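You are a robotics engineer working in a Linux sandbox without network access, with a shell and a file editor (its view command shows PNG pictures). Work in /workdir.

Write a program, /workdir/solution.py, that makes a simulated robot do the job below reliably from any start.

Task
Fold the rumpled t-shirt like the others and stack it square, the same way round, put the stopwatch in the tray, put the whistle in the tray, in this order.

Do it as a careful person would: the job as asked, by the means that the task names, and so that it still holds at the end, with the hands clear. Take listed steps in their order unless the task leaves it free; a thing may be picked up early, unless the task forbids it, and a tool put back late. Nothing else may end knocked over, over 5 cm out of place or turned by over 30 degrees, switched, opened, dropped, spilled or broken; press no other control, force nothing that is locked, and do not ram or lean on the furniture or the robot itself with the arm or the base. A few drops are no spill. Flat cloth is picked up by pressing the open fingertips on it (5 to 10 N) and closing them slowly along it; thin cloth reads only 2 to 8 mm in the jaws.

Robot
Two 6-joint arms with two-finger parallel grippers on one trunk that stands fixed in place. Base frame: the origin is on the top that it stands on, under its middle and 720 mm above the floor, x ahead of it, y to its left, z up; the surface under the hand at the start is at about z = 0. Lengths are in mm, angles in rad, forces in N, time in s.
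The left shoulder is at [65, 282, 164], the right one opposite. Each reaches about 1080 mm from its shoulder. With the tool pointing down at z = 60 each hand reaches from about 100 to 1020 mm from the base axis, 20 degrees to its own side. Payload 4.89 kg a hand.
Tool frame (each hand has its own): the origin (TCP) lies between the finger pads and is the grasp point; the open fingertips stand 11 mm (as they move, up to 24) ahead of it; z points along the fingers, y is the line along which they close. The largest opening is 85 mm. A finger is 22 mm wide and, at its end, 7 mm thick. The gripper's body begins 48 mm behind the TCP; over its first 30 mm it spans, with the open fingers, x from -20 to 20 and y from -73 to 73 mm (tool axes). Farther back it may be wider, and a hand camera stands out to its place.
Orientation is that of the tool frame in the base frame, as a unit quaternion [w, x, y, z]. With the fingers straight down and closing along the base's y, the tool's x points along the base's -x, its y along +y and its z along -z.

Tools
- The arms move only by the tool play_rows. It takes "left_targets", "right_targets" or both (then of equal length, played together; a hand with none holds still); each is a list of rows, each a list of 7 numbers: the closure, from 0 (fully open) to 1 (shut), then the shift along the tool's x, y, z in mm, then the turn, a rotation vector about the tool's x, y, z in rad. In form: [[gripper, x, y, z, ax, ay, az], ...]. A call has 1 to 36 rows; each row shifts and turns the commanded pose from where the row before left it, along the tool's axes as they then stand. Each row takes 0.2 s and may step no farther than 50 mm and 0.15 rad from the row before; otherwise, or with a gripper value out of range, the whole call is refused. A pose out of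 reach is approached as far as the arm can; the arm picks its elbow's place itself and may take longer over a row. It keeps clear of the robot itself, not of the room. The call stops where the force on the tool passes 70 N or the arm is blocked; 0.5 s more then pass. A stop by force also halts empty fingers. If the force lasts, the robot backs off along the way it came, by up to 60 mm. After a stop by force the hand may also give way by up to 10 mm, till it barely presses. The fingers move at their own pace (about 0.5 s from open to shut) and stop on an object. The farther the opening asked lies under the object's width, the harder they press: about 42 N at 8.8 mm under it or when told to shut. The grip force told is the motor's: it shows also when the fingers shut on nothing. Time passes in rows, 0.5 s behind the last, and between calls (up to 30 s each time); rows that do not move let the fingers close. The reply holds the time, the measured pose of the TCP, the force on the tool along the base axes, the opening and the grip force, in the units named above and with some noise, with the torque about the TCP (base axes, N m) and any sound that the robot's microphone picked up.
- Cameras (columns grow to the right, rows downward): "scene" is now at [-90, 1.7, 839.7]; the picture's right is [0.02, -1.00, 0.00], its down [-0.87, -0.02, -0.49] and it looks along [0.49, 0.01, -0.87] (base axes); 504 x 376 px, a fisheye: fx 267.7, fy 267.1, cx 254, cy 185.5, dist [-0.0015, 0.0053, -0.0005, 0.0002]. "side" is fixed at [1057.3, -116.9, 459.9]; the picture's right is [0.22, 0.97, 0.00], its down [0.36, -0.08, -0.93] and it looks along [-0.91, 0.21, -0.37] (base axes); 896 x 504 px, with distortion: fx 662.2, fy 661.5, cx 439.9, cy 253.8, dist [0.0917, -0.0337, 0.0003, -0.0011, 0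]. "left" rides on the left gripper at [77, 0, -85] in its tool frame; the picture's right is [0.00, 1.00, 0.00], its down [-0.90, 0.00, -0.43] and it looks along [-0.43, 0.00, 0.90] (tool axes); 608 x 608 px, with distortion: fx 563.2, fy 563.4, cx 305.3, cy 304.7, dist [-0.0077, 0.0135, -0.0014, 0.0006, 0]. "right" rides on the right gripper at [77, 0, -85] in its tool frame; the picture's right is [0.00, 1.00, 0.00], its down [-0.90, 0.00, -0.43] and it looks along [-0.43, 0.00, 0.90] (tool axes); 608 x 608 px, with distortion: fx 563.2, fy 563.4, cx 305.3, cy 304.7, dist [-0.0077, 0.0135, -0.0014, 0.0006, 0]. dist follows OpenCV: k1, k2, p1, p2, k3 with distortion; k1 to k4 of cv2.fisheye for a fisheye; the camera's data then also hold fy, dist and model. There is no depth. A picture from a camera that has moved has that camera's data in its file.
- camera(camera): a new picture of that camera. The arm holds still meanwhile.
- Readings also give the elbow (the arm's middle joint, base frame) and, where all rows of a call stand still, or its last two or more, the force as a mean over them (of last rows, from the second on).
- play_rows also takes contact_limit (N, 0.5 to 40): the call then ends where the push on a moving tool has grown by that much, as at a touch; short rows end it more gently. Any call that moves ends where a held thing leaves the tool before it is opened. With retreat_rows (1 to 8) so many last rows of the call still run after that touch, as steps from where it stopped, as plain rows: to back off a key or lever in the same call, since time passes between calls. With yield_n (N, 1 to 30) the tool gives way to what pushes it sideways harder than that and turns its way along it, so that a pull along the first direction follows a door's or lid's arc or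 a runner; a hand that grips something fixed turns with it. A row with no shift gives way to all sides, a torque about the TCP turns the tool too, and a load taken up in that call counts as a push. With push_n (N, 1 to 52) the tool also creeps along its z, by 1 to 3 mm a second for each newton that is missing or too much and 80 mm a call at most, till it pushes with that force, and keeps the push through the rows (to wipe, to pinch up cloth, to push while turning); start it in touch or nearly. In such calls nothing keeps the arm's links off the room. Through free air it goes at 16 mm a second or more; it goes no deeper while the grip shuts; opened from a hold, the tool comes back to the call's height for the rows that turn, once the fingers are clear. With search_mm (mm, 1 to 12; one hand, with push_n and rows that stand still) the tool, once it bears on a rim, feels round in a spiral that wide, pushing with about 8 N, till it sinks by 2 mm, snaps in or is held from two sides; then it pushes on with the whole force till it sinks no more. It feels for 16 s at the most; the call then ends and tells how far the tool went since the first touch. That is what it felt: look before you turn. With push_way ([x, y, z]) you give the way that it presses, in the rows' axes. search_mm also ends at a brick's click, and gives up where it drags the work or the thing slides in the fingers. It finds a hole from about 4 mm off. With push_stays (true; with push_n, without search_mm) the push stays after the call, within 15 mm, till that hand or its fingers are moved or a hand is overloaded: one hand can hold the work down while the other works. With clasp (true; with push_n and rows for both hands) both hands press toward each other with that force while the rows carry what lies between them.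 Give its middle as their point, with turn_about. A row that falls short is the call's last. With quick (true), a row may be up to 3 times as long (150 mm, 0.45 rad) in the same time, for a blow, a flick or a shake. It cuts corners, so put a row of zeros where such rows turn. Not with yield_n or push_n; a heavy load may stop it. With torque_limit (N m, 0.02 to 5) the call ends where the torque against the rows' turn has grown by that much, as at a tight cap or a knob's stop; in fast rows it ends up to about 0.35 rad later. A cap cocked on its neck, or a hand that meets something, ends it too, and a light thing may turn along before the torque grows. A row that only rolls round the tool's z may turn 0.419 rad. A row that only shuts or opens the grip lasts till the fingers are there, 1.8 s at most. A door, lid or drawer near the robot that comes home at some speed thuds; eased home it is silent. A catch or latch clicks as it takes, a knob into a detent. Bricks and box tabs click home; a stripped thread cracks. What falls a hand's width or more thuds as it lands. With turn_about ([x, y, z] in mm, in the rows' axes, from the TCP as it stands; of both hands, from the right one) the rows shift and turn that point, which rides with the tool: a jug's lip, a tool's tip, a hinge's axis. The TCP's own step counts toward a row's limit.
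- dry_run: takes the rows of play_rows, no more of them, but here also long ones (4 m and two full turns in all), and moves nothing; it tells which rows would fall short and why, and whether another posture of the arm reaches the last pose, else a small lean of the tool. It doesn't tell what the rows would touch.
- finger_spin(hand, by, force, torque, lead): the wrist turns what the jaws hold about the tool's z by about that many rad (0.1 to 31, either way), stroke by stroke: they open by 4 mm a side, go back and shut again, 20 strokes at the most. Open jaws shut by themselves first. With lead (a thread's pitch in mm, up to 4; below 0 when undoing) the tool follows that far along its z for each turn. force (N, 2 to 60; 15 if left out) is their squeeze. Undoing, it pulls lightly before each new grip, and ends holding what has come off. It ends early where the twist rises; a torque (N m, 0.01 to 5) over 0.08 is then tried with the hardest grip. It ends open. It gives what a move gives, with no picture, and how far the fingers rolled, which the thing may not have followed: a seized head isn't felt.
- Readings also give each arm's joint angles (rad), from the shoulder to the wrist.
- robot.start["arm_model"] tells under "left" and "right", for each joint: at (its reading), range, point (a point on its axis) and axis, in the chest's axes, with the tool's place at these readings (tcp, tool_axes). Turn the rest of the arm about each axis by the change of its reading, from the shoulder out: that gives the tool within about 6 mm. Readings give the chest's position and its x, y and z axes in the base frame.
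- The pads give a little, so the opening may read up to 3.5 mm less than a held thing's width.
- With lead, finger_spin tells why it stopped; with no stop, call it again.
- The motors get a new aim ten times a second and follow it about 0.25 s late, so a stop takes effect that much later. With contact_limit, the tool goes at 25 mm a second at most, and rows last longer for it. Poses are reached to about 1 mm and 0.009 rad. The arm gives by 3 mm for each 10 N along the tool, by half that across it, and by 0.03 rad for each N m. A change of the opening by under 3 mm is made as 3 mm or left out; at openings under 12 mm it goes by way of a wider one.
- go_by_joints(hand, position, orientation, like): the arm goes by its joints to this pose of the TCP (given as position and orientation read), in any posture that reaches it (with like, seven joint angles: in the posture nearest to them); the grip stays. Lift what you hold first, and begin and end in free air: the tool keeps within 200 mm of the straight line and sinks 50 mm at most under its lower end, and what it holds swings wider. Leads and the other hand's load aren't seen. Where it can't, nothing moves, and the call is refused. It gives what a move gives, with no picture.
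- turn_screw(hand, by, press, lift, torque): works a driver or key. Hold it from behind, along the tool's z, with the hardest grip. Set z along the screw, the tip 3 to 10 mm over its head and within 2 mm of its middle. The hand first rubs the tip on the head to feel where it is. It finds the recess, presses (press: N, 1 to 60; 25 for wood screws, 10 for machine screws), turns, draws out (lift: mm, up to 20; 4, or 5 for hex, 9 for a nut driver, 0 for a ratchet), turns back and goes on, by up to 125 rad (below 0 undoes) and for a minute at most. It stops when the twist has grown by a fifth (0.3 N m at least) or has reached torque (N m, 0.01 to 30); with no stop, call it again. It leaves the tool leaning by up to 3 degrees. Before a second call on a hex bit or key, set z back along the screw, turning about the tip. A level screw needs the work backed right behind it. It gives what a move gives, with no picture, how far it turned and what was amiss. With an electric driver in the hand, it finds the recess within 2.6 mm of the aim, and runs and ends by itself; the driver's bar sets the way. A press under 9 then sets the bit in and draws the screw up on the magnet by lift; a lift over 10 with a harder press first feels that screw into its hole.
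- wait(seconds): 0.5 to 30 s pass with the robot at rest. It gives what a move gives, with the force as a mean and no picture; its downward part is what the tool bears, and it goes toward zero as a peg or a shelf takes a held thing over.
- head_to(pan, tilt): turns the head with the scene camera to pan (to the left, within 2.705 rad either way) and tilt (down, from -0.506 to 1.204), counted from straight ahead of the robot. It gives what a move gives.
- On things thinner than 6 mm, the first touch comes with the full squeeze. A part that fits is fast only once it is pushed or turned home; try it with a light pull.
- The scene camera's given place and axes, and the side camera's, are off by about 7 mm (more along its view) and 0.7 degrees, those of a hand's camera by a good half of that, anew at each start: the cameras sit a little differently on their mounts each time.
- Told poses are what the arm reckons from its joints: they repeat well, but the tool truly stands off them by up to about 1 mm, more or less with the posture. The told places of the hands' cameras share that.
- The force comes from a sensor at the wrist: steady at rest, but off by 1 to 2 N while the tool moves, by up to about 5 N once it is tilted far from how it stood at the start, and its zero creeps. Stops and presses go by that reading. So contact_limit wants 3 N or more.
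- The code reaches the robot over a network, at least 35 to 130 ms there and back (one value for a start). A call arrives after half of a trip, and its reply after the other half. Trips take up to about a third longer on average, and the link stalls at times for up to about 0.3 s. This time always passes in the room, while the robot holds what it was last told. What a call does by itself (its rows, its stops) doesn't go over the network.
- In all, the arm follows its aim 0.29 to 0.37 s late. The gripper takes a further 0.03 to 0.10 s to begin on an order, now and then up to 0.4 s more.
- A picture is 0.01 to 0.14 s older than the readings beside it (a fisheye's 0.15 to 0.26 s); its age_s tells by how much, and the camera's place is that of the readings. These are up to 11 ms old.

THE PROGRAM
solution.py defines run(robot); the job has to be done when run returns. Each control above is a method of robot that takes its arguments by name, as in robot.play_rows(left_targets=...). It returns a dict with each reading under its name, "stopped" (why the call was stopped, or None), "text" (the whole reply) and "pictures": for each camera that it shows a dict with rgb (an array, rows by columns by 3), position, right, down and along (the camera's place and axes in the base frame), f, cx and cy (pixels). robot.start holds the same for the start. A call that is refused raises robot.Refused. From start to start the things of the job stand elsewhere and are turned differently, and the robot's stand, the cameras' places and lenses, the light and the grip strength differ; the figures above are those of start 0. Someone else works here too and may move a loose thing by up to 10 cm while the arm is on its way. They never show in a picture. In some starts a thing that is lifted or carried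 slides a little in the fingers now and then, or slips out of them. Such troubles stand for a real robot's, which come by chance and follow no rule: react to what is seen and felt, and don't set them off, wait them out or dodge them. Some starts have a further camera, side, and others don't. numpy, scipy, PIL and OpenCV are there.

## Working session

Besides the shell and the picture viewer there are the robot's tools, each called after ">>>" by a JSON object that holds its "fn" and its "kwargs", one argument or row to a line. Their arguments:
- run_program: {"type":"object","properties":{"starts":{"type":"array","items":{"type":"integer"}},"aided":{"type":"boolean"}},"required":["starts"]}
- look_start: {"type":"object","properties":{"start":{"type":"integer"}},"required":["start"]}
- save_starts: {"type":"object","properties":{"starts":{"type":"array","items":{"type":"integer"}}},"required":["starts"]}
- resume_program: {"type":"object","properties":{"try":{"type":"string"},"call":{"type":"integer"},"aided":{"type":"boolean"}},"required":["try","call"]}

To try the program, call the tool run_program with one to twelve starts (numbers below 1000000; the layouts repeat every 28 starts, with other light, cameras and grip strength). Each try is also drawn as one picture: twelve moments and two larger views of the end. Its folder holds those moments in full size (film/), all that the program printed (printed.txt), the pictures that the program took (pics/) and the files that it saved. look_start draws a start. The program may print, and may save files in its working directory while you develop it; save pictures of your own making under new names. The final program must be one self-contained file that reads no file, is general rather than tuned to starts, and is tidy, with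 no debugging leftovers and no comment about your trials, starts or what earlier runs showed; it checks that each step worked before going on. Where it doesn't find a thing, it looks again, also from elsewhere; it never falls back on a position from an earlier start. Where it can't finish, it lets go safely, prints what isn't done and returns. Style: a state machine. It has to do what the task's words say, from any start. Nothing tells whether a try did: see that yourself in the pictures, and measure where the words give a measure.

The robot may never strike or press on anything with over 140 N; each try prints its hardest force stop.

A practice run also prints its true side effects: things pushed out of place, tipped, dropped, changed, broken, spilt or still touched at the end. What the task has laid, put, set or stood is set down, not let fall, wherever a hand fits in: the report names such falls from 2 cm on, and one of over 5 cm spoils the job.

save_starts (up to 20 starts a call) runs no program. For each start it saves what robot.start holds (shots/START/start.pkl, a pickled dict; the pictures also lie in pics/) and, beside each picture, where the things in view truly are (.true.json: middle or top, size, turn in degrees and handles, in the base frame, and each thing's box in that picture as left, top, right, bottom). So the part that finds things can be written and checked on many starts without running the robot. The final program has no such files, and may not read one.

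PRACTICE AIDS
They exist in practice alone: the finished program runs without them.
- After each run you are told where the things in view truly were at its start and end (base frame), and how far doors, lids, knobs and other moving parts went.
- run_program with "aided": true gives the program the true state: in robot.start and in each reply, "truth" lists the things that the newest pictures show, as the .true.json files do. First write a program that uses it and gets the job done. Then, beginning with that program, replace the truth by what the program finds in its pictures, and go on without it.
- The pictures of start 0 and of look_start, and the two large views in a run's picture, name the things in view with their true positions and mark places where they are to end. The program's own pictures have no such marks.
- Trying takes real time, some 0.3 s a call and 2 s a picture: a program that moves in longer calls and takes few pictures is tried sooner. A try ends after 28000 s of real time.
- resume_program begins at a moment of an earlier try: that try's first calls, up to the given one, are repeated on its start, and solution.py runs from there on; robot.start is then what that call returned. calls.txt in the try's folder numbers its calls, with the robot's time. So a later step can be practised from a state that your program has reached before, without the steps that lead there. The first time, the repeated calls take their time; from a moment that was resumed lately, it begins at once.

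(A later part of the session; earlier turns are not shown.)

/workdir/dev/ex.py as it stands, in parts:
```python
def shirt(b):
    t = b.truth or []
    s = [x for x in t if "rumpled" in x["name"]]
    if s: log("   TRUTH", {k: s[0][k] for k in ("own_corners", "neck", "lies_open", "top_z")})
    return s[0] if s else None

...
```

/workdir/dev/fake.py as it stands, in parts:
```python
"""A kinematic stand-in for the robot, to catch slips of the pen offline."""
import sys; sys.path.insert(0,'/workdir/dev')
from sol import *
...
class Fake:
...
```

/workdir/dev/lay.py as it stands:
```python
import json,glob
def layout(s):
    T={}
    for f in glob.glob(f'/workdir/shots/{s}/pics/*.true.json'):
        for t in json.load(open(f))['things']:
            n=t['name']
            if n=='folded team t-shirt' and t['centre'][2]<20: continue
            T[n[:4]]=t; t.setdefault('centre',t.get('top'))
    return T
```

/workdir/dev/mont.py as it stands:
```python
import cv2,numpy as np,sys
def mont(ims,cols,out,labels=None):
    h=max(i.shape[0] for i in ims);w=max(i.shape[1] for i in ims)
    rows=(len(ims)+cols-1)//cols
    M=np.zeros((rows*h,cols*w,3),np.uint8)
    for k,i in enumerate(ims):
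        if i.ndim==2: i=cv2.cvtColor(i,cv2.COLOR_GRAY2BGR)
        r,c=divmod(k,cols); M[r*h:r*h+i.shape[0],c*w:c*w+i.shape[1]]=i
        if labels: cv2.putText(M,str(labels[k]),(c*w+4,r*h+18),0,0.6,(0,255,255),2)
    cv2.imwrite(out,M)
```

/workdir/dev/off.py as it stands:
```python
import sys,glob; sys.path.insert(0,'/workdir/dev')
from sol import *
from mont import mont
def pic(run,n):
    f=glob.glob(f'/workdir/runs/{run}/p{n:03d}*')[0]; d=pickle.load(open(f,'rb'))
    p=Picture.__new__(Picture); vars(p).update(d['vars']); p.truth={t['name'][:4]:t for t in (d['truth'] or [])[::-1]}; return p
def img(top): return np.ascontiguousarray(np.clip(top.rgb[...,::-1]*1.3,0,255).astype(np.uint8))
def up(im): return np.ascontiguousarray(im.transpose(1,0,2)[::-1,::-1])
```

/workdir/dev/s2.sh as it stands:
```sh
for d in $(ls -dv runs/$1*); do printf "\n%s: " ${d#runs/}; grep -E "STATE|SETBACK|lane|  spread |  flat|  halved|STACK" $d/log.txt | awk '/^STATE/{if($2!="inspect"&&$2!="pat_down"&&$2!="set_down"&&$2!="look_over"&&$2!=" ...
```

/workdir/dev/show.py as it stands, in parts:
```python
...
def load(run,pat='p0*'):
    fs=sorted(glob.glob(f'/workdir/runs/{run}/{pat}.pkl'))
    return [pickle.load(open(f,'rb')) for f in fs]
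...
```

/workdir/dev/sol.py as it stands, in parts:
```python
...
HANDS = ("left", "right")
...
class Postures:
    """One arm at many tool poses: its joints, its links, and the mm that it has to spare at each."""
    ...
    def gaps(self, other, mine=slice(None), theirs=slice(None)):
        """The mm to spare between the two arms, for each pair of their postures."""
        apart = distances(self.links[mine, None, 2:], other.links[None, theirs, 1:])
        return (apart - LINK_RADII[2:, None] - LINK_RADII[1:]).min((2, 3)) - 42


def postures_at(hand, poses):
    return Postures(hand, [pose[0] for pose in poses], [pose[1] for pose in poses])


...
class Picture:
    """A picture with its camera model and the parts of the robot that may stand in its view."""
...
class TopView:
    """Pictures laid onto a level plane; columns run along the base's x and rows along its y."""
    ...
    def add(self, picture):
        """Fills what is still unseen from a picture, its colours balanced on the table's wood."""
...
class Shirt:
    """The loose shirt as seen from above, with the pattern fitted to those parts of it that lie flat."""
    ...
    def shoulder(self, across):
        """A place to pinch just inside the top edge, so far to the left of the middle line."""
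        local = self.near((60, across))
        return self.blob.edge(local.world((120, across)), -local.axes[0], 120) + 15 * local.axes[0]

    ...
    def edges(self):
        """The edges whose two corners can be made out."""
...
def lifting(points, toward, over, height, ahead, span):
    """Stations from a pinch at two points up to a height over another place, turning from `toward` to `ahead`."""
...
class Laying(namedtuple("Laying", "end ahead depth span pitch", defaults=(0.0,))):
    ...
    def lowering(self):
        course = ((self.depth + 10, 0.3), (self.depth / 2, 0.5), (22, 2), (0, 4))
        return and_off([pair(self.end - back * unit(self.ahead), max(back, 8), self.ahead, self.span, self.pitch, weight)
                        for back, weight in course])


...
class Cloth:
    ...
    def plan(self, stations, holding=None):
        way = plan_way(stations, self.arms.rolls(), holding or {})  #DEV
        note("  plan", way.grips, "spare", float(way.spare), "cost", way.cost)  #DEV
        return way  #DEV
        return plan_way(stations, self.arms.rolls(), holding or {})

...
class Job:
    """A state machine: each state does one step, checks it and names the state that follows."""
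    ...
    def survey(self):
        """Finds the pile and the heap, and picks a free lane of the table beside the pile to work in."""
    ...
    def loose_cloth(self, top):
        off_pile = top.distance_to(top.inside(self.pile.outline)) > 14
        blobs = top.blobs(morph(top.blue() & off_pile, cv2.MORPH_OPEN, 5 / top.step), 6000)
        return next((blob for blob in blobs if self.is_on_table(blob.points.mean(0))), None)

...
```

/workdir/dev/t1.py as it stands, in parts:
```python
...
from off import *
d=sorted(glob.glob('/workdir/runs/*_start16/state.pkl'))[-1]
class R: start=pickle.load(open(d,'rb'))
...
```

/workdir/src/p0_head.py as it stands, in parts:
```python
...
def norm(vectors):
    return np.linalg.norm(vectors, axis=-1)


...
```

>>> {"fn": "run_program", "kwargs": {
  "starts": [114,128,142,156,116,117,118,121,122,125,127,129],
  "aided": true
}}

```text
start 114: the program ran to its end; ended at 247 s after 114 calls; force stops 0; side effects: none; picture: runs/035_start114/film.png
truly, at the start (base frame, mm): rumpled team t-shirt middle [207.0, 187.0, 26.0], its own corners (two of the hem, then the upper outer ends) [[160.0, 150.0, 6.0], [173.0, 202.0, 2.0], [225.0, 157.0, 1.0], [166.0, 327.0, 7.0]], the middle of its top edge [235.0, 234.0, 2.0], 20% lying open; stopwatch middle [253.0, -133.0, 10.0], turned -4.0 degrees; match tray top [304.0, -290.0, 4.0], turned -92.0 degrees; whistle middle [301.0, -439.0, 9.0], turned -87.0 degrees; leaflet middle [727.0, 50.0, 133.0], turned 90.0 degrees; tray middle [304.0, -290.0, 15.0], turned -92.0 degrees
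truly, at the end (base frame, mm): rumpled team t-shirt middle [52.0, -190.0, 53.0], its own corners (two of the hem, then the upper outer ends) [[157.0, -168.0, 43.0], [160.0, -208.0, 43.0], [86.0, -147.0, 42.0], [84.0, -224.0, 51.0]], the middle of its top edge [177.0, -197.0, 45.0], 28% lying open; stopwatch middle [306.0, -320.0, 14.0], turned -2.0 degrees; match tray top [304.0, -290.0, 4.0], turned -92.0 degrees; whistle middle [329.0, -265.0, 13.0], turned -74.0 degrees; leaflet middle [727.0, 50.0, 133.0], turned 90.0 degrees

start 128: the program ran to its end; ended at 268 s after 116 calls; force stops 0; side effects: none; picture: runs/035_start128/film.png
truly, at the start (base frame, mm): rumpled team t-shirt middle [279.0, 210.0, 26.0], its own corners (two of the hem, then the upper outer ends) [[222.0, 196.0, 6.0], [255.0, 238.0, 2.0], [284.0, 176.0, 1.0], [300.0, 355.0, 7.0]], the middle of its top edge [325.0, 242.0, 2.0], 20% lying open; stopwatch middle [384.0, -50.0, 10.0], turned 116.0 degrees; match tray top [369.0, -330.0, 4.0], turned 172.0 degrees; whistle middle [419.0, -178.0, 9.0], turned -115.0 degrees; leaflet middle [777.0, 100.0, 133.0], turned 90.0 degrees; tray middle [369.0, -330.0, 15.0], turned 172.0 degrees
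truly, at the end (base frame, mm): rumpled team t-shirt middle [76.0, -198.0, 53.0], its own corners (two of the hem, then the upper outer ends) [[194.0, -136.0, 45.0], [203.0, -216.0, 42.0], [90.0, -156.0, 42.0], [106.0, -227.0, 51.0]], the middle of its top edge [190.0, -197.0, 49.0], 28% lying open; stopwatch middle [334.0, -327.0, 14.0], turned 81.0 degrees; match tray top [369.0, -330.0, 4.0], turned 171.0 degrees; whistle middle [402.0, -332.0, 13.0], turned -150.0 degrees; leaflet middle [777.0, 100.0, 133.0], turned 90.0 degrees; tray middle [369.0, -330.0, 15.0], turned 171.0 degrees

start 142: the program ran to its end; ended at 261 s after 115 calls; force stops 0; side effects: none; picture: runs/035_start142/film.png
truly, at the start (base frame, mm): rumpled team t-shirt middle [207.0, 187.0, 26.0], its own corners (two of the hem, then the upper outer ends) [[160.0, 150.0, 6.0], [173.0, 202.0, 2.0], [225.0, 157.0, 1.0], [166.0, 327.0, 7.0]], the middle of its top edge [235.0, 234.0, 2.0], 20% lying open; stopwatch middle [253.0, -133.0, 10.0], turned -4.0 degrees; match tray top [304.0, -290.0, 4.0], turned -92.0 degrees; whistle middle [301.0, -439.0, 9.0], turned -87.0 degrees; leaflet middle [727.0, 50.0, 133.0], turned 90.0 degrees
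truly, at the end (base frame, mm): rumpled team t-shirt middle [56.0, -186.0, 52.0], its own corners (two of the hem, then the upper outer ends) [[170.0, -147.0, 43.0], [168.0, -199.0, 43.0], [88.0, -150.0, 42.0], [77.0, -223.0, 53.0]], the middle of its top edge [178.0, -190.0, 48.0], 28% lying open; stopwatch middle [303.0, -255.0, 14.0], turned -2.0 degrees; match tray top [304.0, -290.0, 4.0], turned -92.0 degrees; whistle middle [307.0, -332.0, 13.0], turned -69.0 degrees; leaflet middle [727.0, 50.0, 133.0], turned 90.0 degrees

start 156: the program ran to its end; ended at 263 s after 121 calls; force stops 0; side effects: none; picture: runs/035_start156/film.png
truly, at the start (base frame, mm): rumpled team t-shirt middle [279.0, 210.0, 26.0], its own corners (two of the hem, then the upper outer ends) [[222.0, 196.0, 6.0], [255.0, 238.0, 2.0], [284.0, 176.0, 1.0], [300.0, 355.0, 7.0]], the middle of its top edge [325.0, 242.0, 2.0], 20% lying open; stopwatch middle [384.0, -50.0, 10.0], turned 116.0 degrees; match tray top [369.0, -330.0, 4.0], turned 172.0 degrees; whistle middle [419.0, -178.0, 9.0], turned -115.0 degrees; leaflet middle [777.0, 100.0, 133.0], turned 90.0 degrees; tray middle [369.0, -330.0, 15.0], turned 172.0 degrees
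truly, at the end (base frame, mm): rumpled team t-shirt middle [82.0, -196.0, 53.0], its own corners (two of the hem, then the upper outer ends) [[198.0, -139.0, 50.0], [191.0, -224.0, 43.0], [105.0, -168.0, 42.0], [98.0, -232.0, 51.0]], the middle of its top edge [205.0, -189.0, 45.0], 29% lying open; stopwatch middle [392.0, -337.0, 14.0], turned 82.0 degrees; match tray top [369.0, -330.0, 4.0], turned 172.0 degrees; whistle middle [328.0, -327.0, 13.0], turned -104.0 degrees; leaflet middle [777.0, 100.0, 133.0], turned 90.0 degrees; tray middle [369.0, -330.0, 15.0], turned 172.0 degrees

start 116: the program ran to its end; ended at 231 s after 113 calls; force stops 0; side effects: none; picture: runs/035_start116/film.png
truly, at the start (base frame, mm): rumpled team t-shirt middle [399.0, -212.0, 26.0], its own corners (two of the hem, then the upper outer ends) [[441.0, -169.0, 6.0], [435.0, -222.0, 2.0], [377.0, -185.0, 1.0], [458.0, -345.0, 7.0]], the middle of its top edge [378.0, -263.0, 2.0], 20% lying open; stopwatch middle [76.0, -72.0, 10.0], turned -165.0 degrees; match tray top [197.0, 176.0, 4.0], turned -1.0 degrees; whistle middle [231.0, 317.0, 9.0], turned 79.0 degrees; folded team t-shirt middle [475.0, 177.0, 31.0], turned 106.0 degrees; folded team t-shirt middle [465.0, 164.0, 10.0], turned 104.0 degrees; tray middle [197.0, 176.0, 15.0], turned -1.0 degrees
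truly, at the end (base frame, mm): rumpled team t-shirt middle [484.0, 180.0, 53.0], its own corners (two of the hem, then the upper outer ends) [[385.0, 105.0, 43.0], [385.0, 160.0, 43.0], [476.0, 139.0, 42.0], [450.0, 211.0, 53.0]], the middle of its top edge [363.0, 145.0, 46.0], 29% lying open; stopwatch middle [173.0, 177.0, 14.0], turned -91.0 degrees; match tray top [197.0, 176.0, 4.0], turned -1.0 degrees; whistle middle [246.0, 169.0, 13.0], turned 59.0 degrees; folded team t-shirt middle [475.0, 177.0, 31.0], turned 106.0 degrees; folded team t-shirt middle [465.0, 164.0, 10.0], turned 104.0 degrees; tray middle [197.0, 176.0, 15.0], turned -1.0 degrees

start 117: the program ran to its end; ended at 249 s after 112 calls; force stops 0; side effects: none; picture: runs/035_start117/film.png
truly, at the start (base frame, mm): rumpled team t-shirt middle [355.0, -300.0, 26.0], its own corners (two of the hem, then the upper outer ends) [[404.0, -267.0, 6.0], [388.0, -318.0, 2.0], [339.0, -269.0, 1.0], [385.0, -443.0, 7.0]], the middle of its top edge [323.0, -346.0, 2.0], 20% lying open; stopwatch middle [248.0, 47.0, 10.0], turned 105.0 degrees; match tray top [208.0, 265.0, 4.0], turned 180.0 degrees; whistle middle [189.0, 383.0, 9.0], turned 165.0 degrees; folded team t-shirt middle [527.0, 107.0, 31.0], turned 88.0 degrees; folded team t-shirt middle [518.0, 106.0, 10.0], turned 85.0 degrees
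truly, at the end (base frame, mm): rumpled team t-shirt middle [532.0, 104.0, 52.0], its own corners (two of the hem, then the upper outer ends) [[428.0, 72.0, 43.0], [431.0, 127.0, 43.0], [508.0, 63.0, 42.0], [496.0, 122.0, 59.0]], the middle of its top edge [406.0, 119.0, 39.0], 29% lying open; stopwatch middle [237.0, 262.0, 14.0], turned 89.0 degrees; match tray top [208.0, 265.0, 4.0], turned 180.0 degrees; whistle middle [172.0, 273.0, 13.0], turned 172.0 degrees; folded team t-shirt middle [527.0, 107.0, 31.0], turned 88.0 degrees; folded team t-shirt middle [518.0, 106.0, 10.0], turned 85.0 degrees; tray middle [208.0, 265.0, 15.0], turned 180.0 degrees

start 118: the program ran to its end; ended at 238 s after 113 calls; force stops 0; side effects: none; picture: runs/035_start118/film.png
truly, at the start (base frame, mm): rumpled team t-shirt middle [350.0, -267.0, 26.0], its own corners (two of the hem, then the upper outer ends) [[396.0, -229.0, 6.0], [385.0, -281.0, 2.0], [331.0, -237.0, 1.0], [393.0, -406.0, 7.0]], the middle of its top edge [323.0, -315.0, 2.0], 21% lying open; stopwatch middle [160.0, 57.0, 10.0], turned -1.0 degrees; match tray top [204.0, 227.0, 4.0], turned 25.0 degrees; whistle middle [344.0, 397.0, 9.0], turned 75.0 degrees; folded team t-shirt middle [480.0, 126.0, 31.0], turned 112.0 degrees; folded team t-shirt middle [472.0, 115.0, 10.0], turned 109.0 degrees
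truly, at the end (base frame, mm): rumpled team t-shirt middle [496.0, 135.0, 52.0], its own corners (two of the hem, then the upper outer ends) [[404.0, 67.0, 43.0], [364.0, 140.0, 43.0], [485.0, 111.0, 52.0], [465.0, 162.0, 42.0]], the middle of its top edge [386.0, 84.0, 49.0], 29% lying open; stopwatch middle [235.0, 244.0, 14.0], turned 114.0 degrees; match tray top [204.0, 227.0, 4.0], turned 25.0 degrees; whistle middle [180.0, 216.0, 13.0], turned 89.0 degrees; folded team t-shirt middle [480.0, 126.0, 31.0], turned 112.0 degrees; folded team t-shirt middle [472.0, 115.0, 10.0], turned 109.0 degrees; tray middle [204.0, 227.0, 15.0], turned 25.0 degrees

start 121: the program ran to its end; ended at 239 s after 116 calls; force stops 0; side effects: none; picture: runs/035_start121/film.png
truly, at the start (base frame, mm): rumpled team t-shirt middle [301.0, -282.0, 26.0], its own corners (two of the hem, then the upper outer ends) [[353.0, -252.0, 6.0], [333.0, -302.0, 2.0], [288.0, -250.0, 1.0], [321.0, -426.0, 7.0]], the middle of its top edge [266.0, -325.0, 2.0], 21% lying open; stopwatch middle [194.0, 0.0, 10.0], turned 68.0 degrees; match tray top [202.0, 258.0, 4.0], turned -33.0 degrees; whistle middle [346.0, 315.0, 9.0], turned -71.0 degrees; folded team t-shirt middle [495.0, 110.0, 31.0], turned 77.0 degrees; folded team t-shirt middle [485.0, 112.0, 10.0], turned 74.0 degrees; tray middle [202.0, 258.0, 15.0], turned -33.0 degrees
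truly, at the end (base frame, mm): rumpled team t-shirt middle [512.0, 110.0, 51.0], its own corners (two of the hem, then the upper outer ends) [[404.0, 117.0, 43.0], [418.0, 182.0, 43.0], [496.0, 89.0, 50.0], [486.0, 156.0, 42.0]], the middle of its top edge [391.0, 142.0, 45.0], 29% lying open; stopwatch middle [228.0, 243.0, 14.0], turned 58.0 degrees; match tray top [202.0, 258.0, 4.0], turned -33.0 degrees; whistle middle [164.0, 270.0, 13.0], turned -104.0 degrees; folded team t-shirt middle [495.0, 110.0, 31.0], turned 77.0 degrees; folded team t-shirt middle [485.0, 112.0, 10.0], turned 74.0 degrees; tray middle [202.0, 258.0, 15.0], turned -33.0 degrees

start 122: the program ran to its end; ended at 237 s after 116 calls; force stops 0; side effects: none; picture: runs/035_start122/film.png
truly, at the start (base frame, mm): rumpled team t-shirt middle [419.0, -228.0, 26.0], its own corners (two of the hem, then the upper outer ends) [[478.0, -227.0, 6.0], [436.0, -261.0, 2.0], [422.0, -193.0, 1.0], [366.0, -364.0, 7.0]], the middle of its top edge [367.0, -249.0, 2.0], 21% lying open; stopwatch middle [257.0, 65.0, 10.0], turned 87.0 degrees; match tray top [202.0, 201.0, 4.0], turned -110.0 degrees; whistle middle [220.0, 346.0, 9.0], turned 116.0 degrees; folded team t-shirt middle [512.0, 127.0, 31.0], turned 100.0 degrees; folded team t-shirt middle [500.0, 115.0, 10.0], turned 97.0 degrees; tray middle [202.0, 201.0, 15.0], turned -110.0 degrees
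truly, at the end (base frame, mm): rumpled team t-shirt middle [521.0, 137.0, 53.0], its own corners (two of the hem, then the upper outer ends) [[433.0, 108.0, 43.0], [448.0, 176.0, 57.0], [504.0, 109.0, 50.0], [495.0, 169.0, 42.0]], the middle of its top edge [390.0, 115.0, 49.0], 29% lying open; stopwatch middle [213.0, 231.0, 14.0], turned 160.0 degrees; match tray top [202.0, 201.0, 4.0], turned -110.0 degrees; whistle middle [200.0, 173.0, 13.0], turned 160.0 degrees; folded team t-shirt middle [512.0, 127.0, 31.0], turned 100.0 degrees; folded team t-shirt middle [500.0, 115.0, 10.0], turned 97.0 degrees; tray middle [202.0, 201.0, 15.0], turned -110.0 degrees

start 125: the program ran to its end; ended at 226 s after 114 calls; force stops 0; side effects: none; picture: runs/035_start125/film.png
truly, at the start (base frame, mm): rumpled team t-shirt middle [430.0, -219.0, 26.0], its own corners (two of the hem, then the upper outer ends) [[479.0, -185.0, 6.0], [463.0, -237.0, 2.0], [413.0, -189.0, 1.0], [462.0, -362.0, 7.0]], the middle of its top edge [399.0, -265.0, 2.0], 21% lying open; stopwatch middle [128.0, -9.0, 10.0], turned -58.0 degrees; match tray top [246.0, 240.0, 4.0], turned 88.0 degrees; whistle middle [383.0, 364.0, 9.0], turned -33.0 degrees; folded team t-shirt middle [498.0, 119.0, 31.0], turned 112.0 degrees; folded team t-shirt middle [489.0, 108.0, 10.0], turned 109.0 degrees
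truly, at the end (base frame, mm): rumpled team t-shirt middle [498.0, 123.0, 53.0], its own corners (two of the hem, then the upper outer ends) [[393.0, 55.0, 43.0], [375.0, 121.0, 43.0], [488.0, 90.0, 50.0], [477.0, 154.0, 42.0]], the middle of its top edge [395.0, 63.0, 57.0], 28% lying open; stopwatch middle [244.0, 209.0, 14.0], turned -2.0 degrees; match tray top [246.0, 240.0, 4.0], turned 88.0 degrees; whistle middle [252.0, 271.0, 13.0], turned -50.0 degrees; folded team t-shirt middle [498.0, 119.0, 31.0], turned 112.0 degrees; folded team t-shirt middle [489.0, 108.0, 10.0], turned 109.0 degrees; tray middle [246.0, 240.0, 15.0], turned 88.0 degrees

start 127: the program ran to its end; ended at 242 s after 112 calls; force stops 0; side effects: none; picture: runs/035_start127/film.png
truly, at the start (base frame, mm): rumpled team t-shirt middle [339.0, -237.0, 26.0], its own corners (two of the hem, then the upper outer ends) [[398.0, -231.0, 6.0], [359.0, -268.0, 2.0], [339.0, -202.0, 1.0], [297.0, -377.0, 7.0]], the middle of its top edge [289.0, -262.0, 2.0], 21% lying open; stopwatch middle [334.0, 416.0, 10.0], turned 129.0 degrees; match tray top [225.0, 230.0, 4.0], turned -16.0 degrees; whistle middle [360.0, 294.0, 9.0], turned -81.0 degrees; folded team t-shirt middle [491.0, 104.0, 31.0], turned 91.0 degrees; folded team t-shirt middle [482.0, 100.0, 10.0], turned 88.0 degrees
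truly, at the end (base frame, mm): rumpled team t-shirt middle [499.0, 102.0, 53.0], its own corners (two of the hem, then the upper outer ends) [[386.0, 81.0, 43.0], [380.0, 147.0, 43.0], [491.0, 79.0, 57.0], [483.0, 148.0, 42.0]], the middle of its top edge [377.0, 89.0, 50.0], 29% lying open; stopwatch middle [254.0, 220.0, 14.0], turned 74.0 degrees; match tray top [225.0, 230.0, 4.0], turned -16.0 degrees; whistle middle [192.0, 248.0, 13.0], turned -89.0 degrees; folded team t-shirt middle [491.0, 104.0, 31.0], turned 91.0 degrees; folded team t-shirt middle [482.0, 100.0, 10.0], turned 88.0 degrees; tray middle [225.0, 230.0, 15.0], turned -16.0 degrees

start 129: the program ran to its end; ended at 243 s after 112 calls; force stops 0; side effects: none; picture: runs/035_start129/film.png
truly, at the start (base frame, mm): rumpled team t-shirt middle [432.0, -275.0, 26.0], its own corners (two of the hem, then the upper outer ends) [[492.0, -272.0, 6.0], [451.0, -307.0, 2.0], [435.0, -240.0, 1.0], [383.0, -412.0, 7.0]], the middle of its top edge [381.0, -297.0, 2.0], 20% lying open; stopwatch middle [245.0, -32.0, 10.0], turned -50.0 degrees; match tray top [211.0, 249.0, 4.0], turned -159.0 degrees; whistle middle [385.0, 265.0, 9.0], turned -175.0 degrees; folded team t-shirt middle [488.0, 81.0, 31.0], turned 98.0 degrees; folded team t-shirt middle [477.0, 70.0, 10.0], turned 95.0 degrees
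truly, at the end (base frame, mm): rumpled team t-shirt middle [497.0, 93.0, 53.0], its own corners (two of the hem, then the upper outer ends) [[378.0, 70.0, 43.0], [378.0, 172.0, 35.0], [469.0, 93.0, 53.0], [491.0, 124.0, 42.0]], the middle of its top edge [390.0, 52.0, 56.0], 29% lying open; stopwatch middle [233.0, 261.0, 14.0], turned 111.0 degrees; match tray top [211.0, 249.0, 4.0], turned -159.0 degrees; whistle middle [175.0, 229.0, 13.0], turned 104.0 degrees; folded team t-shirt middle [488.0, 81.0, 31.0], turned 98.0 degrees; folded team t-shirt middle [477.0, 70.0, 10.0], turned 95.0 degrees; tray middle [211.0, 249.0, 15.0], turned -159.0 degrees
```

```bash
cd /workdir; sh dev/s2.sh 035 | sed 's/halved [^s]*stack/stack/'; python3 dev/m.py 035 | cut -c1-140; grep -l CRASH runs/035*/log.txt; python3 dev/st.py 035
```

```text
035_start114: lane 196 (0.2) hang_out@13 (0.71) spread@66 top (0.91) halve@94   stack@126 check_stack@185   STACK [-122, -112] [140, 102] logo [20, -2] -3 fill 0 pick_up@201 pick_up@222 
035_start116: lane -247 (0.21) hang_out@6 (0.69) spread@57 top (1.01) halve@91   stack@118 check_stack@168   STACK [-125, -105] [126, 105] logo [19, -0] -0 fill 0 pick_up@177 pick_up@206 
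035_start117: lane -302 (0.2) hang_out@11 (0.68) spread@64 top (0.99) halve@95   stack@119 check_stack@171   STACK [-121, -105] [135, 109] logo [14, 8] -1 fill 0 pick_up@181 pick_up@218 
035_start118: lane -297 (0.21) hang_out@9 (0.72) spread@66 top (0.99) halve@100   stack@122 check_stack@175   STACK [-117, -107] [133, 112] logo [26, -4] -0 fill 0 pick_up@184 pick_up@215 
035_start121: lane -320 (0.21) hang_out@8 (0.71) spread@64 top (0.97) halve@98   stack@125 check_stack@171   STACK [-124, -106] [131, 110] logo [18, -2] -3 fill 0 pick_up@180 pick_up@213 
035_start122: lane -283 (0.21) hang_out@8 (0.68) spread@64 top (1.0) halve@108   stack@130 check_stack@177   STACK [-126, -96] [128, 109] logo [13, 8] -0 fill 0 pick_up@185 pick_up@215 
035_start125: lane -309 (0.21) hang_out@9 (0.73) spread@63 top (1.02) halve@94   stack@122 check_stack@171   STACK [-130, -100] [119, 108] logo [15, -7] 0 fill 0 pick_up@180 pick_up@206 
035_start127: lane -302 (0.22) hang_out@10 (0.74) spread@69 top (1.05) halve@103   stack@130 check_stack@182   STACK [-128, -110] [128, 102] logo [18, -12] 0 fill 0 pick_up@191 pick_up@217 
035_start128: lane 274 (0.22) hang_out@17 (0.69) spread@75 top (0.97) halve@102   stack@130 check_stack@198   STACK [-119, -111] [131, 102] logo [24, 3] -9 fill 0 pick_up@216 pick_up@240 
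035_start129: lane -365 (0.2) hang_out@9 (0.67) spread@65 left (0.89) halve@104   stack@127 check_stack@177   STACK [-122, -99] [127, 124] logo [34, -10] -2 fill 0 pick_up@186 pick_up@217 
035_start142: lane 199 (0.2) hang_out@16 (0.71) spread@80 top (0.95) halve@109   stack@137 check_stack@199   STACK [-126, -108] [124, 104] logo [13, 0] -2 fill 0 pick_up@215 pick_up@237 
035_start156: lane 274 (0.2) hang_out@16 (0.7) spread@73 top (0.98) halve@101   stack@133 check_stack@195   STACK [-136, -113] [123, 108] logo [7, -5] -0 fill 0 pick_up@212 pick_up@236 
35_start114 ['-1'] corners [[-114, -95], [-89, 108], [120, -104], [136, 73]] neck [-113, 6] hem [[-94, -24], [-95, 16]] mid [12, -5] z 74.0 
35_start116 ['-1'] corners [[-105, -101], [-119, 87], [121, -99], [119, 99]] neck [-116, 0] hem [[-106, -44], [-91, 8]] mid [9, 0] z 72.0 es
35_start117 ['-1'] corners [[-117, -102], [-110, 107], [116, -105], [124, 91]] neck [-121, 8] hem [[-98, -38], [-97, 17]] mid [5, -3] z 71.0
35_start118 ['1'] corners [[-99, -100], [-103, 108], [132, -94], [127, 104]] neck [-103, -4] hem [[-93, -26], [-102, 56]] mid [18, 2] z 73.0
35_start121 ['1'] corners [[-105, -96], [-90, 107], [128, -99], [133, 103]] neck [-109, 8] hem [[-90, -14], [-91, 53]] mid [17, 4] z 69.0 es
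35_start122 ['1'] corners [[-111, -81], [-108, 108], [119, -94], [129, 104]] neck [-122, 9] hem [[-81, -5], [-55, 59]] mid [11, 8] z 76.0 es
35_start125 ['1'] corners [[-127, -91], [-121, 105], [119, -89], [116, 102]] neck [-116, -13] hem [[-121, -20], [-113, 48]] mid [1, 4] z 81.
35_start127 ['1'] corners [[-119, -99], [-112, 101], [126, -95], [122, 96]] neck [-114, -13] hem [[-105, -21], [-110, 45]] mid [8, -2] z 70.
35_start128 ['-1'] corners [[-116, -110], [-125, 97], [116, -101], [96, 92]] neck [-110, 1] hem [[-118, -60], [-122, 21]] mid [4, -6] z 79.0
35_start129 ['1'] corners [[-113, -92], [-111, 121], [124, -82], [123, 102]] neck [-101, -15] hem [[-110, 4], [-96, 105]] mid [11, 11] z 82.
35_start142 ['-1'] corners [[-117, -100], [-109, 94], [116, -111], [123, 79]] neck [-114, -1] hem [[-108, -44], [-104, 8]] mid [8, -9] z 72.
35_start156 ['-1'] corners [[-126, -104], [-126, 93], [107, -112], [103, 86]] neck [-126, -6] hem [[-122, -57], [-109, 28]] mid [-3, -8] z 7
```

View /workdir/v/a.png

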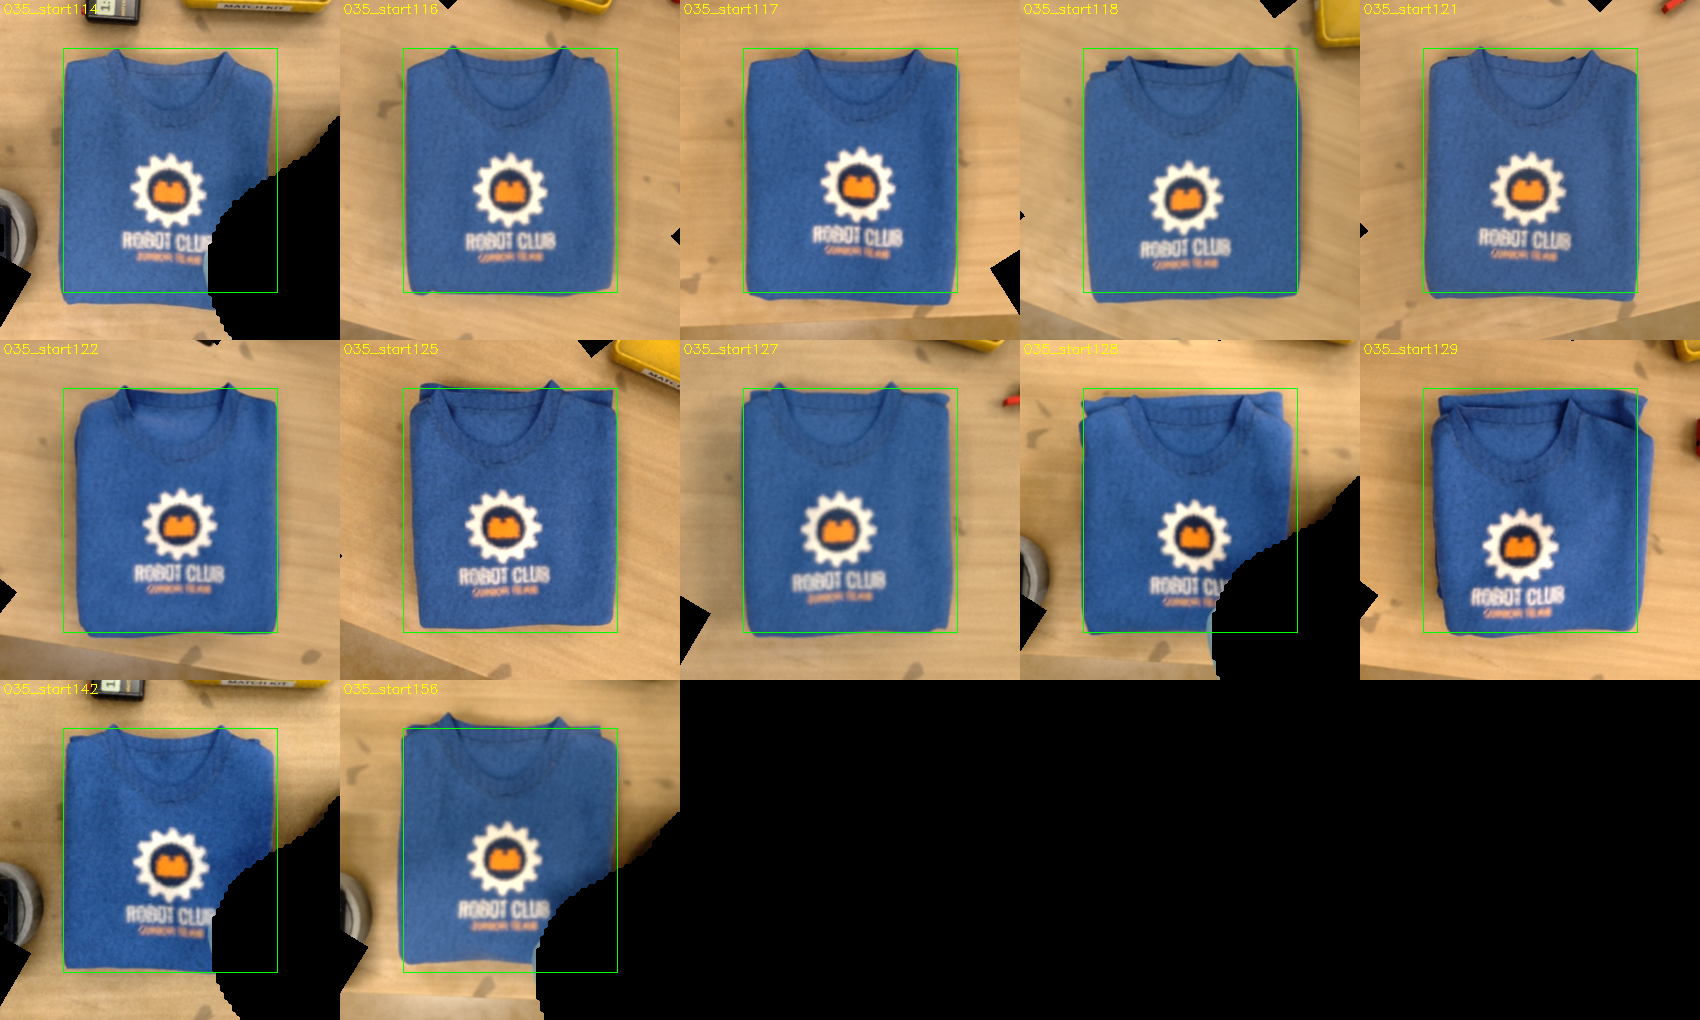

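```bash
cd /workdir; sed -n '/STATE hang_out/,/STATE stack/p' runs/035_start129/log.txt | grep -v -E "rows|picture" | cut -c1-220; for d in runs/03[245]*; do grep -m1 -A3 "edge top" $d/log.txt | awk '{printf "%s %s %s ", $2,$3,$4}'; echo; done | sed 's/\.[0-9]*//g' | head -40; python3 dev/v.py 035 'd0*inspect*' 300 129 122 125
```

```text
STATE hang_out 9.6
  plan (('right', 1),) spare 19.02 cost 1.72
  T tail hem apart 221.72 [[402, -440, 17], [480, -233, 2], [482, -417, 6], [470, -699, 190]] [432.0, -557.0, 26.0] 190.0 [[500.0, -672.0, 96.0], [479.0, -231.0, 12.0], [409.0, -299.0, 8.0], [414.0, -664.0, 33.0]]
  plan (('left', 0), ('right', 1)) spare 29.49 cost 1.57
  tail tip [472.64, -250.81]
  stretch 550 [-0.05, 0.3, 0.15, 0.15, 0.1, 0.55, 0.65]
  plan (('left', 0), ('right', 1)) spare 20.98 cost 0.07
STATE inspect 61.6
  SHIRT area 117152 box [466.44, -399.24] 560.04 345.22 match 0.59 logo True [378.63, -553.99] 41.35 ([398.0, -553.0, 2.0], 30.0, 0.65)
  flat 1.0 0.07 [150.0, 65.0] share 0.67 creases 0.02 [1.0, 0.7]
STATE spread 65.0
  edge top [0.0, 0.0]
  edge hem [14.11, 145.46]
  edge left [0.0, 14.11]
  edge right [0.0, 145.46]
  plan (('right', 0), ('left', 0)) spare -16.93 cost 29.61
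  plan (('right', 0), ('left', 0)) spare -16.93 cost 49.13
  plan (('right', 1), ('left', 1)) spare 21.0 cost 4.47
  spread left [[326.39, -411.1, 0.0], [626.2, -132.91, 0.0]] from 132.86 ahead 180
  stretch 449.0 [0.15, 1.15, 4.35]
  plan (('right', 1), ('left', 1)) spare 25.3 cost 1.81
STATE inspect 100.4
  SHIRT area 156072 box [464.0, -387.0] 490.0 434.0 match 0.72 logo True [403.97, -633.22] 87.92 ([400.0, -612.0, 2.0], 27.0, 0.86)
  flat 1.0 0.97 [141.0, 150.0] share 0.89 creases 0.01 [0.0, 1.0]
STATE halve 104.0
  plan (('left', 1), ('right', 1)) spare 17.75 cost 7.64
  plan (('left', 1), ('right', 1)) spare 29.6 cost 1.46
STATE inspect 124.4
  SHIRT area 90284 box [465.5, -359.0] 438.0 246.0 match 0.26 logo True [340.78, -332.08] -5.12 ([360.0, -355.0, 7.0], 29.0, 0.49)
  halved [11.0, 9.0, 5.0, 2.0, 10.0] [246.0, 248.0, 248.0, 245.0, 245.0] turn 4.68 0.45 creases 0.07
  T halved hem apart 330.07 [[361, -535, 2], [368, -205, 2], [447, -182, 2], [483, -568, 1]] [360.0, -355.0, 7.0] 29.0 [[586.0, -535.0, 4.0], [572.0, -195.0, 10.0], [367.0, -196.0, 5.0], [361.0, -535.0, 2.0]]
STATE stack 127.2
top [0, 0] hem [21, 149] left [0, 21] right [0, 149] 
top [0, 0] hem [14, 142] left [0, 14] right [0, 142] 
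top [0, 0] hem [9, 140] left [0, 9] right [0, 140] 
top [0, 0] hem [72, 153] left [0, 72] right [0, 153] 
top [0, 2] hem [9, 140] left [0, 9] right [0, 140] 
top [0, 0] hem [10, 141] left [0, 10] right [0, 141] 
top [0, 1] hem [12, 142] left [0, 12] right [0, 142] 
top [0, 1] hem [12, 141] left [0, 12] right [0, 141] 
top [0, 0] hem [12, 140] left [0, 12] right [0, 140] 
top [0, 0] hem [77, 158] left [0, 77] right [0, 158] 
top [0, 0] hem [11, 142] left [0, 11] right [0, 142] 
top [0, 0] hem [12, 140] left [0, 12] right [0, 140] 
top [0, 0] hem [11, 141] left [0, 11] right [0, 141] 
top [0, 0] hem [10, 140] left [0, 10] right [0, 140] 
top [0, 0] hem [16, 144] left [0, 16] right [0, 144] 
top [0, 0] hem [11, 141] left [0, 11] right [0, 141] 
top [0, 0] hem [12, 143] left [0, 12] right [0, 143] 
top [0, 4] hem [8, 138] left [0, 8] right [0, 138] 
top [0, 0] hem [11, 142] left [0, 11] right [0, 142] 
top [0, 0] hem [11, 141] left [0, 11] right [0, 141] 
top [0, 0] hem [13, 143] left [0, 13] right [0, 143] 
top [0, 2] hem [12, 141] left [0, 12] right [0, 141] 
top [0, 1] hem [16, 143] left [0, 16] right [0, 143] 
top [0, 2] hem [12, 142] left [0, 12] right [0, 142] 
top [0, 0] hem [10, 141] left [0, 10] right [0, 141] 
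top [0, 0] hem [11, 141] left [0, 11] right [0, 141] 
top [0, 0] hem [11, 141] left [0, 11] right [0, 141] 
top [0, 0] hem [11, 140] left [0, 11] right [0, 140] 
top [0, 0] hem [7, 139] left [0, 7] right [0, 139] 
top [0, 0] hem [13, 145] left [0, 13] right [0, 145] 
top [0, 0] hem [9, 138] left [0, 9] right [0, 138] 
top [0, 2] hem [6, 139] left [0, 6] right [0, 139] 
top [0, 0] hem [12, 142] left [0, 12] right [0, 142] 
top [0, 0] hem [14, 145] left [0, 14] right [0, 145] 
top [0, 0] hem [12, 140] left [0, 12] right [0, 140] 
top [0, 0] hem [12, 142] left [0, 12] right [0, 142] 
4
```

View /workdir/v/a.png

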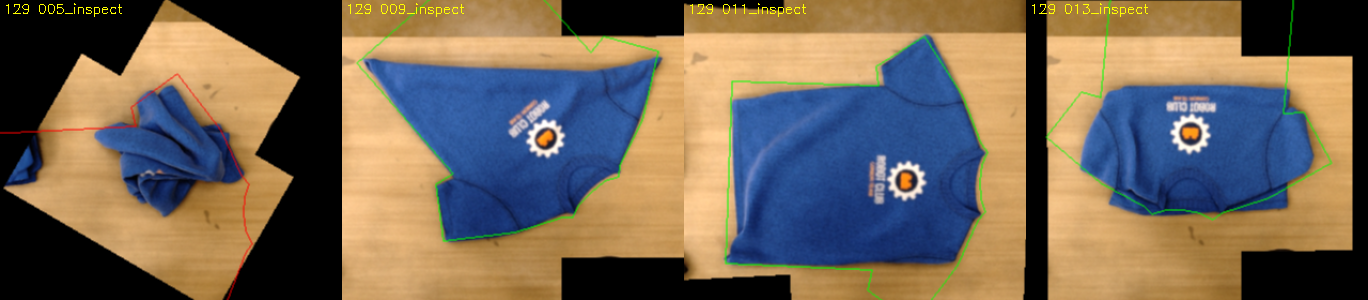

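```bash
cd /workdir; cat > dev/sp.py <<'E'
import sys,os,re,glob; sys.path.insert(0,'/workdir/dev')
from fake import *
os.chdir('/tmp/f')
verbose=len(sys.argv)>2
for d in sorted(glob.glob('/workdir/runs/'+sys.argv[1])):
    st=int(d.split('start')[1]); log=open(d+'/log.txt').read()
    j=Job(Fake(st%28)); j.survey()
    m=re.search(r'lane (\S+) edge (\S+) side (\S+)',log); j.lane,j.senses.table_edge,j.table_side=map(float,m.groups()); Postures.wall=j.side,j.table_side+85
    f=sorted(glob.glob(d+'/p*inspect*.pkl')); n=int(re.findall(r'picture (\d+)',log[:log.index('STATE spread')])[-1])
    p=Picture.__new__(Picture); p.__dict__.update(pickle.load(open(glob.glob(d+f'/p{n:03d}*')[0],'rb'))['vars'])
    top=TopView((100,j.lane-500),(800,j.lane+500),2.0,7).add(p)
    j.shirt=Shirt(j.loose_cloth(top))
    edge=[e for e in j.shirt.edges() if e.name=='top'][0]
    ahead=j.collar_way; points=edge.points
    laying=j.laying(ahead,edge.depth,np.clip(norm(points[0]-points[1]),200,420))
    stations=lifting(points,edge.toward,laying.start,edge.depth+40,ahead,laying.span)+laying.lowering()
    way=j.cloth.plan(stations)
    print(st,j.lane,np.round(points).tolist(),way.grips,round(way.spare),round(way.cost))
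    if verbose:
        A,B=(postures_at(h,[q[h] for q in way.poses]) for h in HANDS)
        for k in range(len(way.poses)): print(A.places[k].round(),A.spare[k].round(),A.joints[k].round(2),'|',B.places[k].round(),B.spare[k].round(),B.joints[k].round(2),'gap',A.gaps(B)[k,k].round(),B.gaps(A)[k,k].round())
E
python3 dev/sp.py 035_start129 v; python3 dev/sp.py '03[45]*'
```

```text
129 -365.0 [[315.0, -355.0], [561.0, -636.0]] (('right', 0), ('left', 0)) -17 29
[ 318. -359.   25.] 23.0 [1.07 1.1  0.67 1.54 1.52 0.21] | [ 557. -632.   25.] 66.0 [-0.63  0.37  2.17  2.75  1.62  0.22] gap -18.0 -17.0
[ 371. -323.  159.] 76.0 [1.01 0.8  0.92 1.72 1.57 0.05] | [ 585. -629.  159.] 158.0 [-0.62  0.23  1.8   2.04  1.57  0.34] gap 20.0 21.0
[ 480. -266.  318.] 24.0 [ 0.93  0.8   0.56  1.42  1.82 -0.25] | [ 630. -609.  317.] 167.0 [-0.55  0.22  1.4   1.62  1.57  0.63] gap 55.0 55.0
[ 592. -210.  431.] 56.0 [ 0.79  0.59  0.8   1.89  1.85 -0.74] | [ 672. -582.  429.] 84.0 [-0.47  0.34  0.96  1.3   1.57  0.92] gap 136.0 136.0
[ 688. -173.  473.] 64.0 [ 0.67  0.59  0.85  2.22  1.83 -1.1 ] | [ 705. -552.  474.] 34.0 [-0.41  0.47  0.64  1.11  1.57  1.16] gap 192.0 192.0
[ 683. -173.  446.] 35.0 [ 0.63  0.66  0.66  1.88  1.68 -1.03] | [ 695. -552.  444.] 62.0 [-0.41  0.4   0.83  1.23  1.57  1.16] gap 206.0 206.0
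[ 474. -178.  230.] 129.0 [ 0.85  0.49  1.32  1.98  1.77 -0.74] | [ 480. -552.  229.] 209.0 [-0.61 -0.13  2.    1.87  1.57  0.96] gap 153.0 153.0
[ 297. -178.   46.] 100.0 [ 0.98  0.54  1.69  2.23  1.57 -0.59] | [ 297. -552.   46.] 21.0 [-1.02 -0.34  2.69  2.35  1.57  0.55] gap 49.0 49.0
[ 275. -178.   32.] 92.0 [ 1.01  0.55  1.72  2.27  1.57 -0.56] | [ 275. -557.   33.] 24.0 [-1.21 -0.27  2.65  2.16  1.49  0.35] gap 43.0 43.0
[ 245. -178.   48.] 97.0 [ 1.06  0.51  1.74  2.25  1.57 -0.52] | [ 251. -557.   50.] 42.0 [-1.09 -0.22  2.55  2.    1.69  0.53] gap 24.0 25.0
[ 251. -178.   97.] 112.0 [ 0.96  0.48  1.61  1.94  1.36 -0.63] | [ 251. -557.   98.] 47.0 [-1.09 -0.34  2.46  1.8   1.69  0.53] gap 42.0 48.0
100 286.0 [[566.0, 259.0], [325.0, 554.0]] (('left', 0), ('right', 0)) 20 3
104 -290.0 [[329.0, -282.0], [575.0, -566.0]] (('right', 1), ('left', 0)) 19 5
105 -339.24 [[320.0, -335.0], [562.0, -617.0]] (('right', 0), ('left', 0)) -6 17
108 -315.47 [[320.0, -311.0], [576.0, -589.0]] (('right', 0), ('left', 0)) 4 8
85 -247.43 [[305.0, -239.0], [550.0, -525.0]] (('right', 1), ('left', 0)) 20 4
86 190.0 [[539.0, 157.0], [294.0, 464.0]] (('left', 0), ('right', 0)) 20 4
87 -190.0 [[323.0, -179.0], [561.0, -468.0]] (('right', 0), ('left', 0)) 18 3
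91 -69.0 [[316.0, -57.0], [558.0, -347.0]] (('right', 0), ('left', 0)) 22 2
92 -257.0 [[312.0, -255.0], [563.0, -538.0]] (('right', 1), ('left', 0)) 21 5
95 -260.64 [[290.0, -251.0], [545.0, -541.0]] (('right', 1), ('left', 0)) 20 6
96 -398.0 [[338.0, -360.0], [574.0, -656.0]] (('right', 0), ('left', 0)) -2 14
98 -233.0 [[314.0, -225.0], [562.0, -516.0]] (('right', 0), ('left', 0)) 17 4
114 196.0 [[515.0, 183.0], [271.0, 473.0]] (('left', 0), ('right', 0)) 20 4
116 -247.34 [[321.0, -238.0], [562.0, -525.0]] (('right', 1), ('left', 0)) 20 4
117 -302.7 [[338.0, -298.0], [586.0, -572.0]] (('right', 1), ('left', 0)) 20 5
118 -297.39 [[317.0, -268.0], [557.0, -567.0]] (('right', 1), ('left', 0)) 17 6
121 -320.0 [[338.0, -318.0], [587.0, -598.0]] (('right', 0), ('left', 0)) 14 6
122 -283.84 [[302.0, -274.0], [552.0, -559.0]] (('right', 1), ('left', 0)) 19 6
125 -309.1 [[318.0, -282.0], [557.0, -581.0]] (('right', 0), ('left', 0)) 16 6
127 -302.01 [[296.0, -291.0], [544.0, -579.0]] (('right', 1), ('left', 0)) 10 8
128 274.0 [[554.0, 269.0], [312.0, 555.0]] (('left', 0), ('right', 0)) 21 3
129 -365.0 [[315.0, -355.0], [561.0, -636.0]] (('right', 0), ('left', 0)) -17 29
142 199.0 [[516.0, 193.0], [267.0, 479.0]] (('left', 0), ('right', 0)) 17 4
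156 274.0 [[550.0, 280.0], [300.0, 561.0]] (('left', 0), ('right', 0)) 26 3
```

```bash
cd /workdir; python3 - <<'E'
s=open('dev/sp.py').read()
s=s[:s.index("    ahead=j.collar_way")]+'''    ahead=j.collar_way; print(st,j.lane,end=' ')
    for a,b,dy in ((194,194,0),(215,194,0),(230,194,0),(194,170,0),(194,220,0),(215,215,0),(194,194,20),(194,194,38)):
        points=[j.shirt.shoulder(a)+(0,dy),j.shirt.shoulder(-b)+(0,dy)]
        laying=j.laying(ahead,edge.depth,np.clip(norm(points[0]-points[1]),200,420))
        way=j.cloth.plan(lifting(points,edge.toward,laying.start,edge.depth+40,ahead,laying.span)+laying.lowering())
        print((a,b,dy),round(way.spare),end=' ')
    print()
'''
open('dev/sp2.py','w').write(s)
E
for s in 035_start129 034_start105 034_start96 034_start108; do python3 dev/sp2.py $s; done; grep -A1 "edge right" runs/034_start105/log.txt
```

```text
129 -365.0 (194, 194, 0) -17 (215, 194, 0) -13 (230, 194, 0) 3 (194, 170, 0) -15 (194, 220, 0) -19 (215, 215, 0) -12 (194, 194, 20) -10 (194, 194, 38) -2 
105 -339.24 (194, 194, 0) -6 (215, 194, 0) 3 (230, 194, 0) 15 (194, 170, 0) -5 (194, 220, 0) -8 (215, 215, 0) 4 (194, 194, 20) 2 (194, 194, 38) 10 
96 -398.0 (194, 194, 0) -2 (215, 194, 0) -3 (230, 194, 0) 1 (194, 170, 0) -1 (194, 220, 0) -4 (215, 215, 0) -4 (194, 194, 20) 3 (194, 194, 38) 10 
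108 -315.47 (194, 194, 0) 4 (215, 194, 0) 20 (230, 194, 0) 13 (194, 170, 0) 5 (194, 220, 0) 3 (215, 215, 0) 20 (194, 194, 20) 17 (194, 194, 38) 17 
  edge right [0.0, 144.76]
  plan (('right', 0), ('left', 0)) spare -4.95 cost 15.77
```

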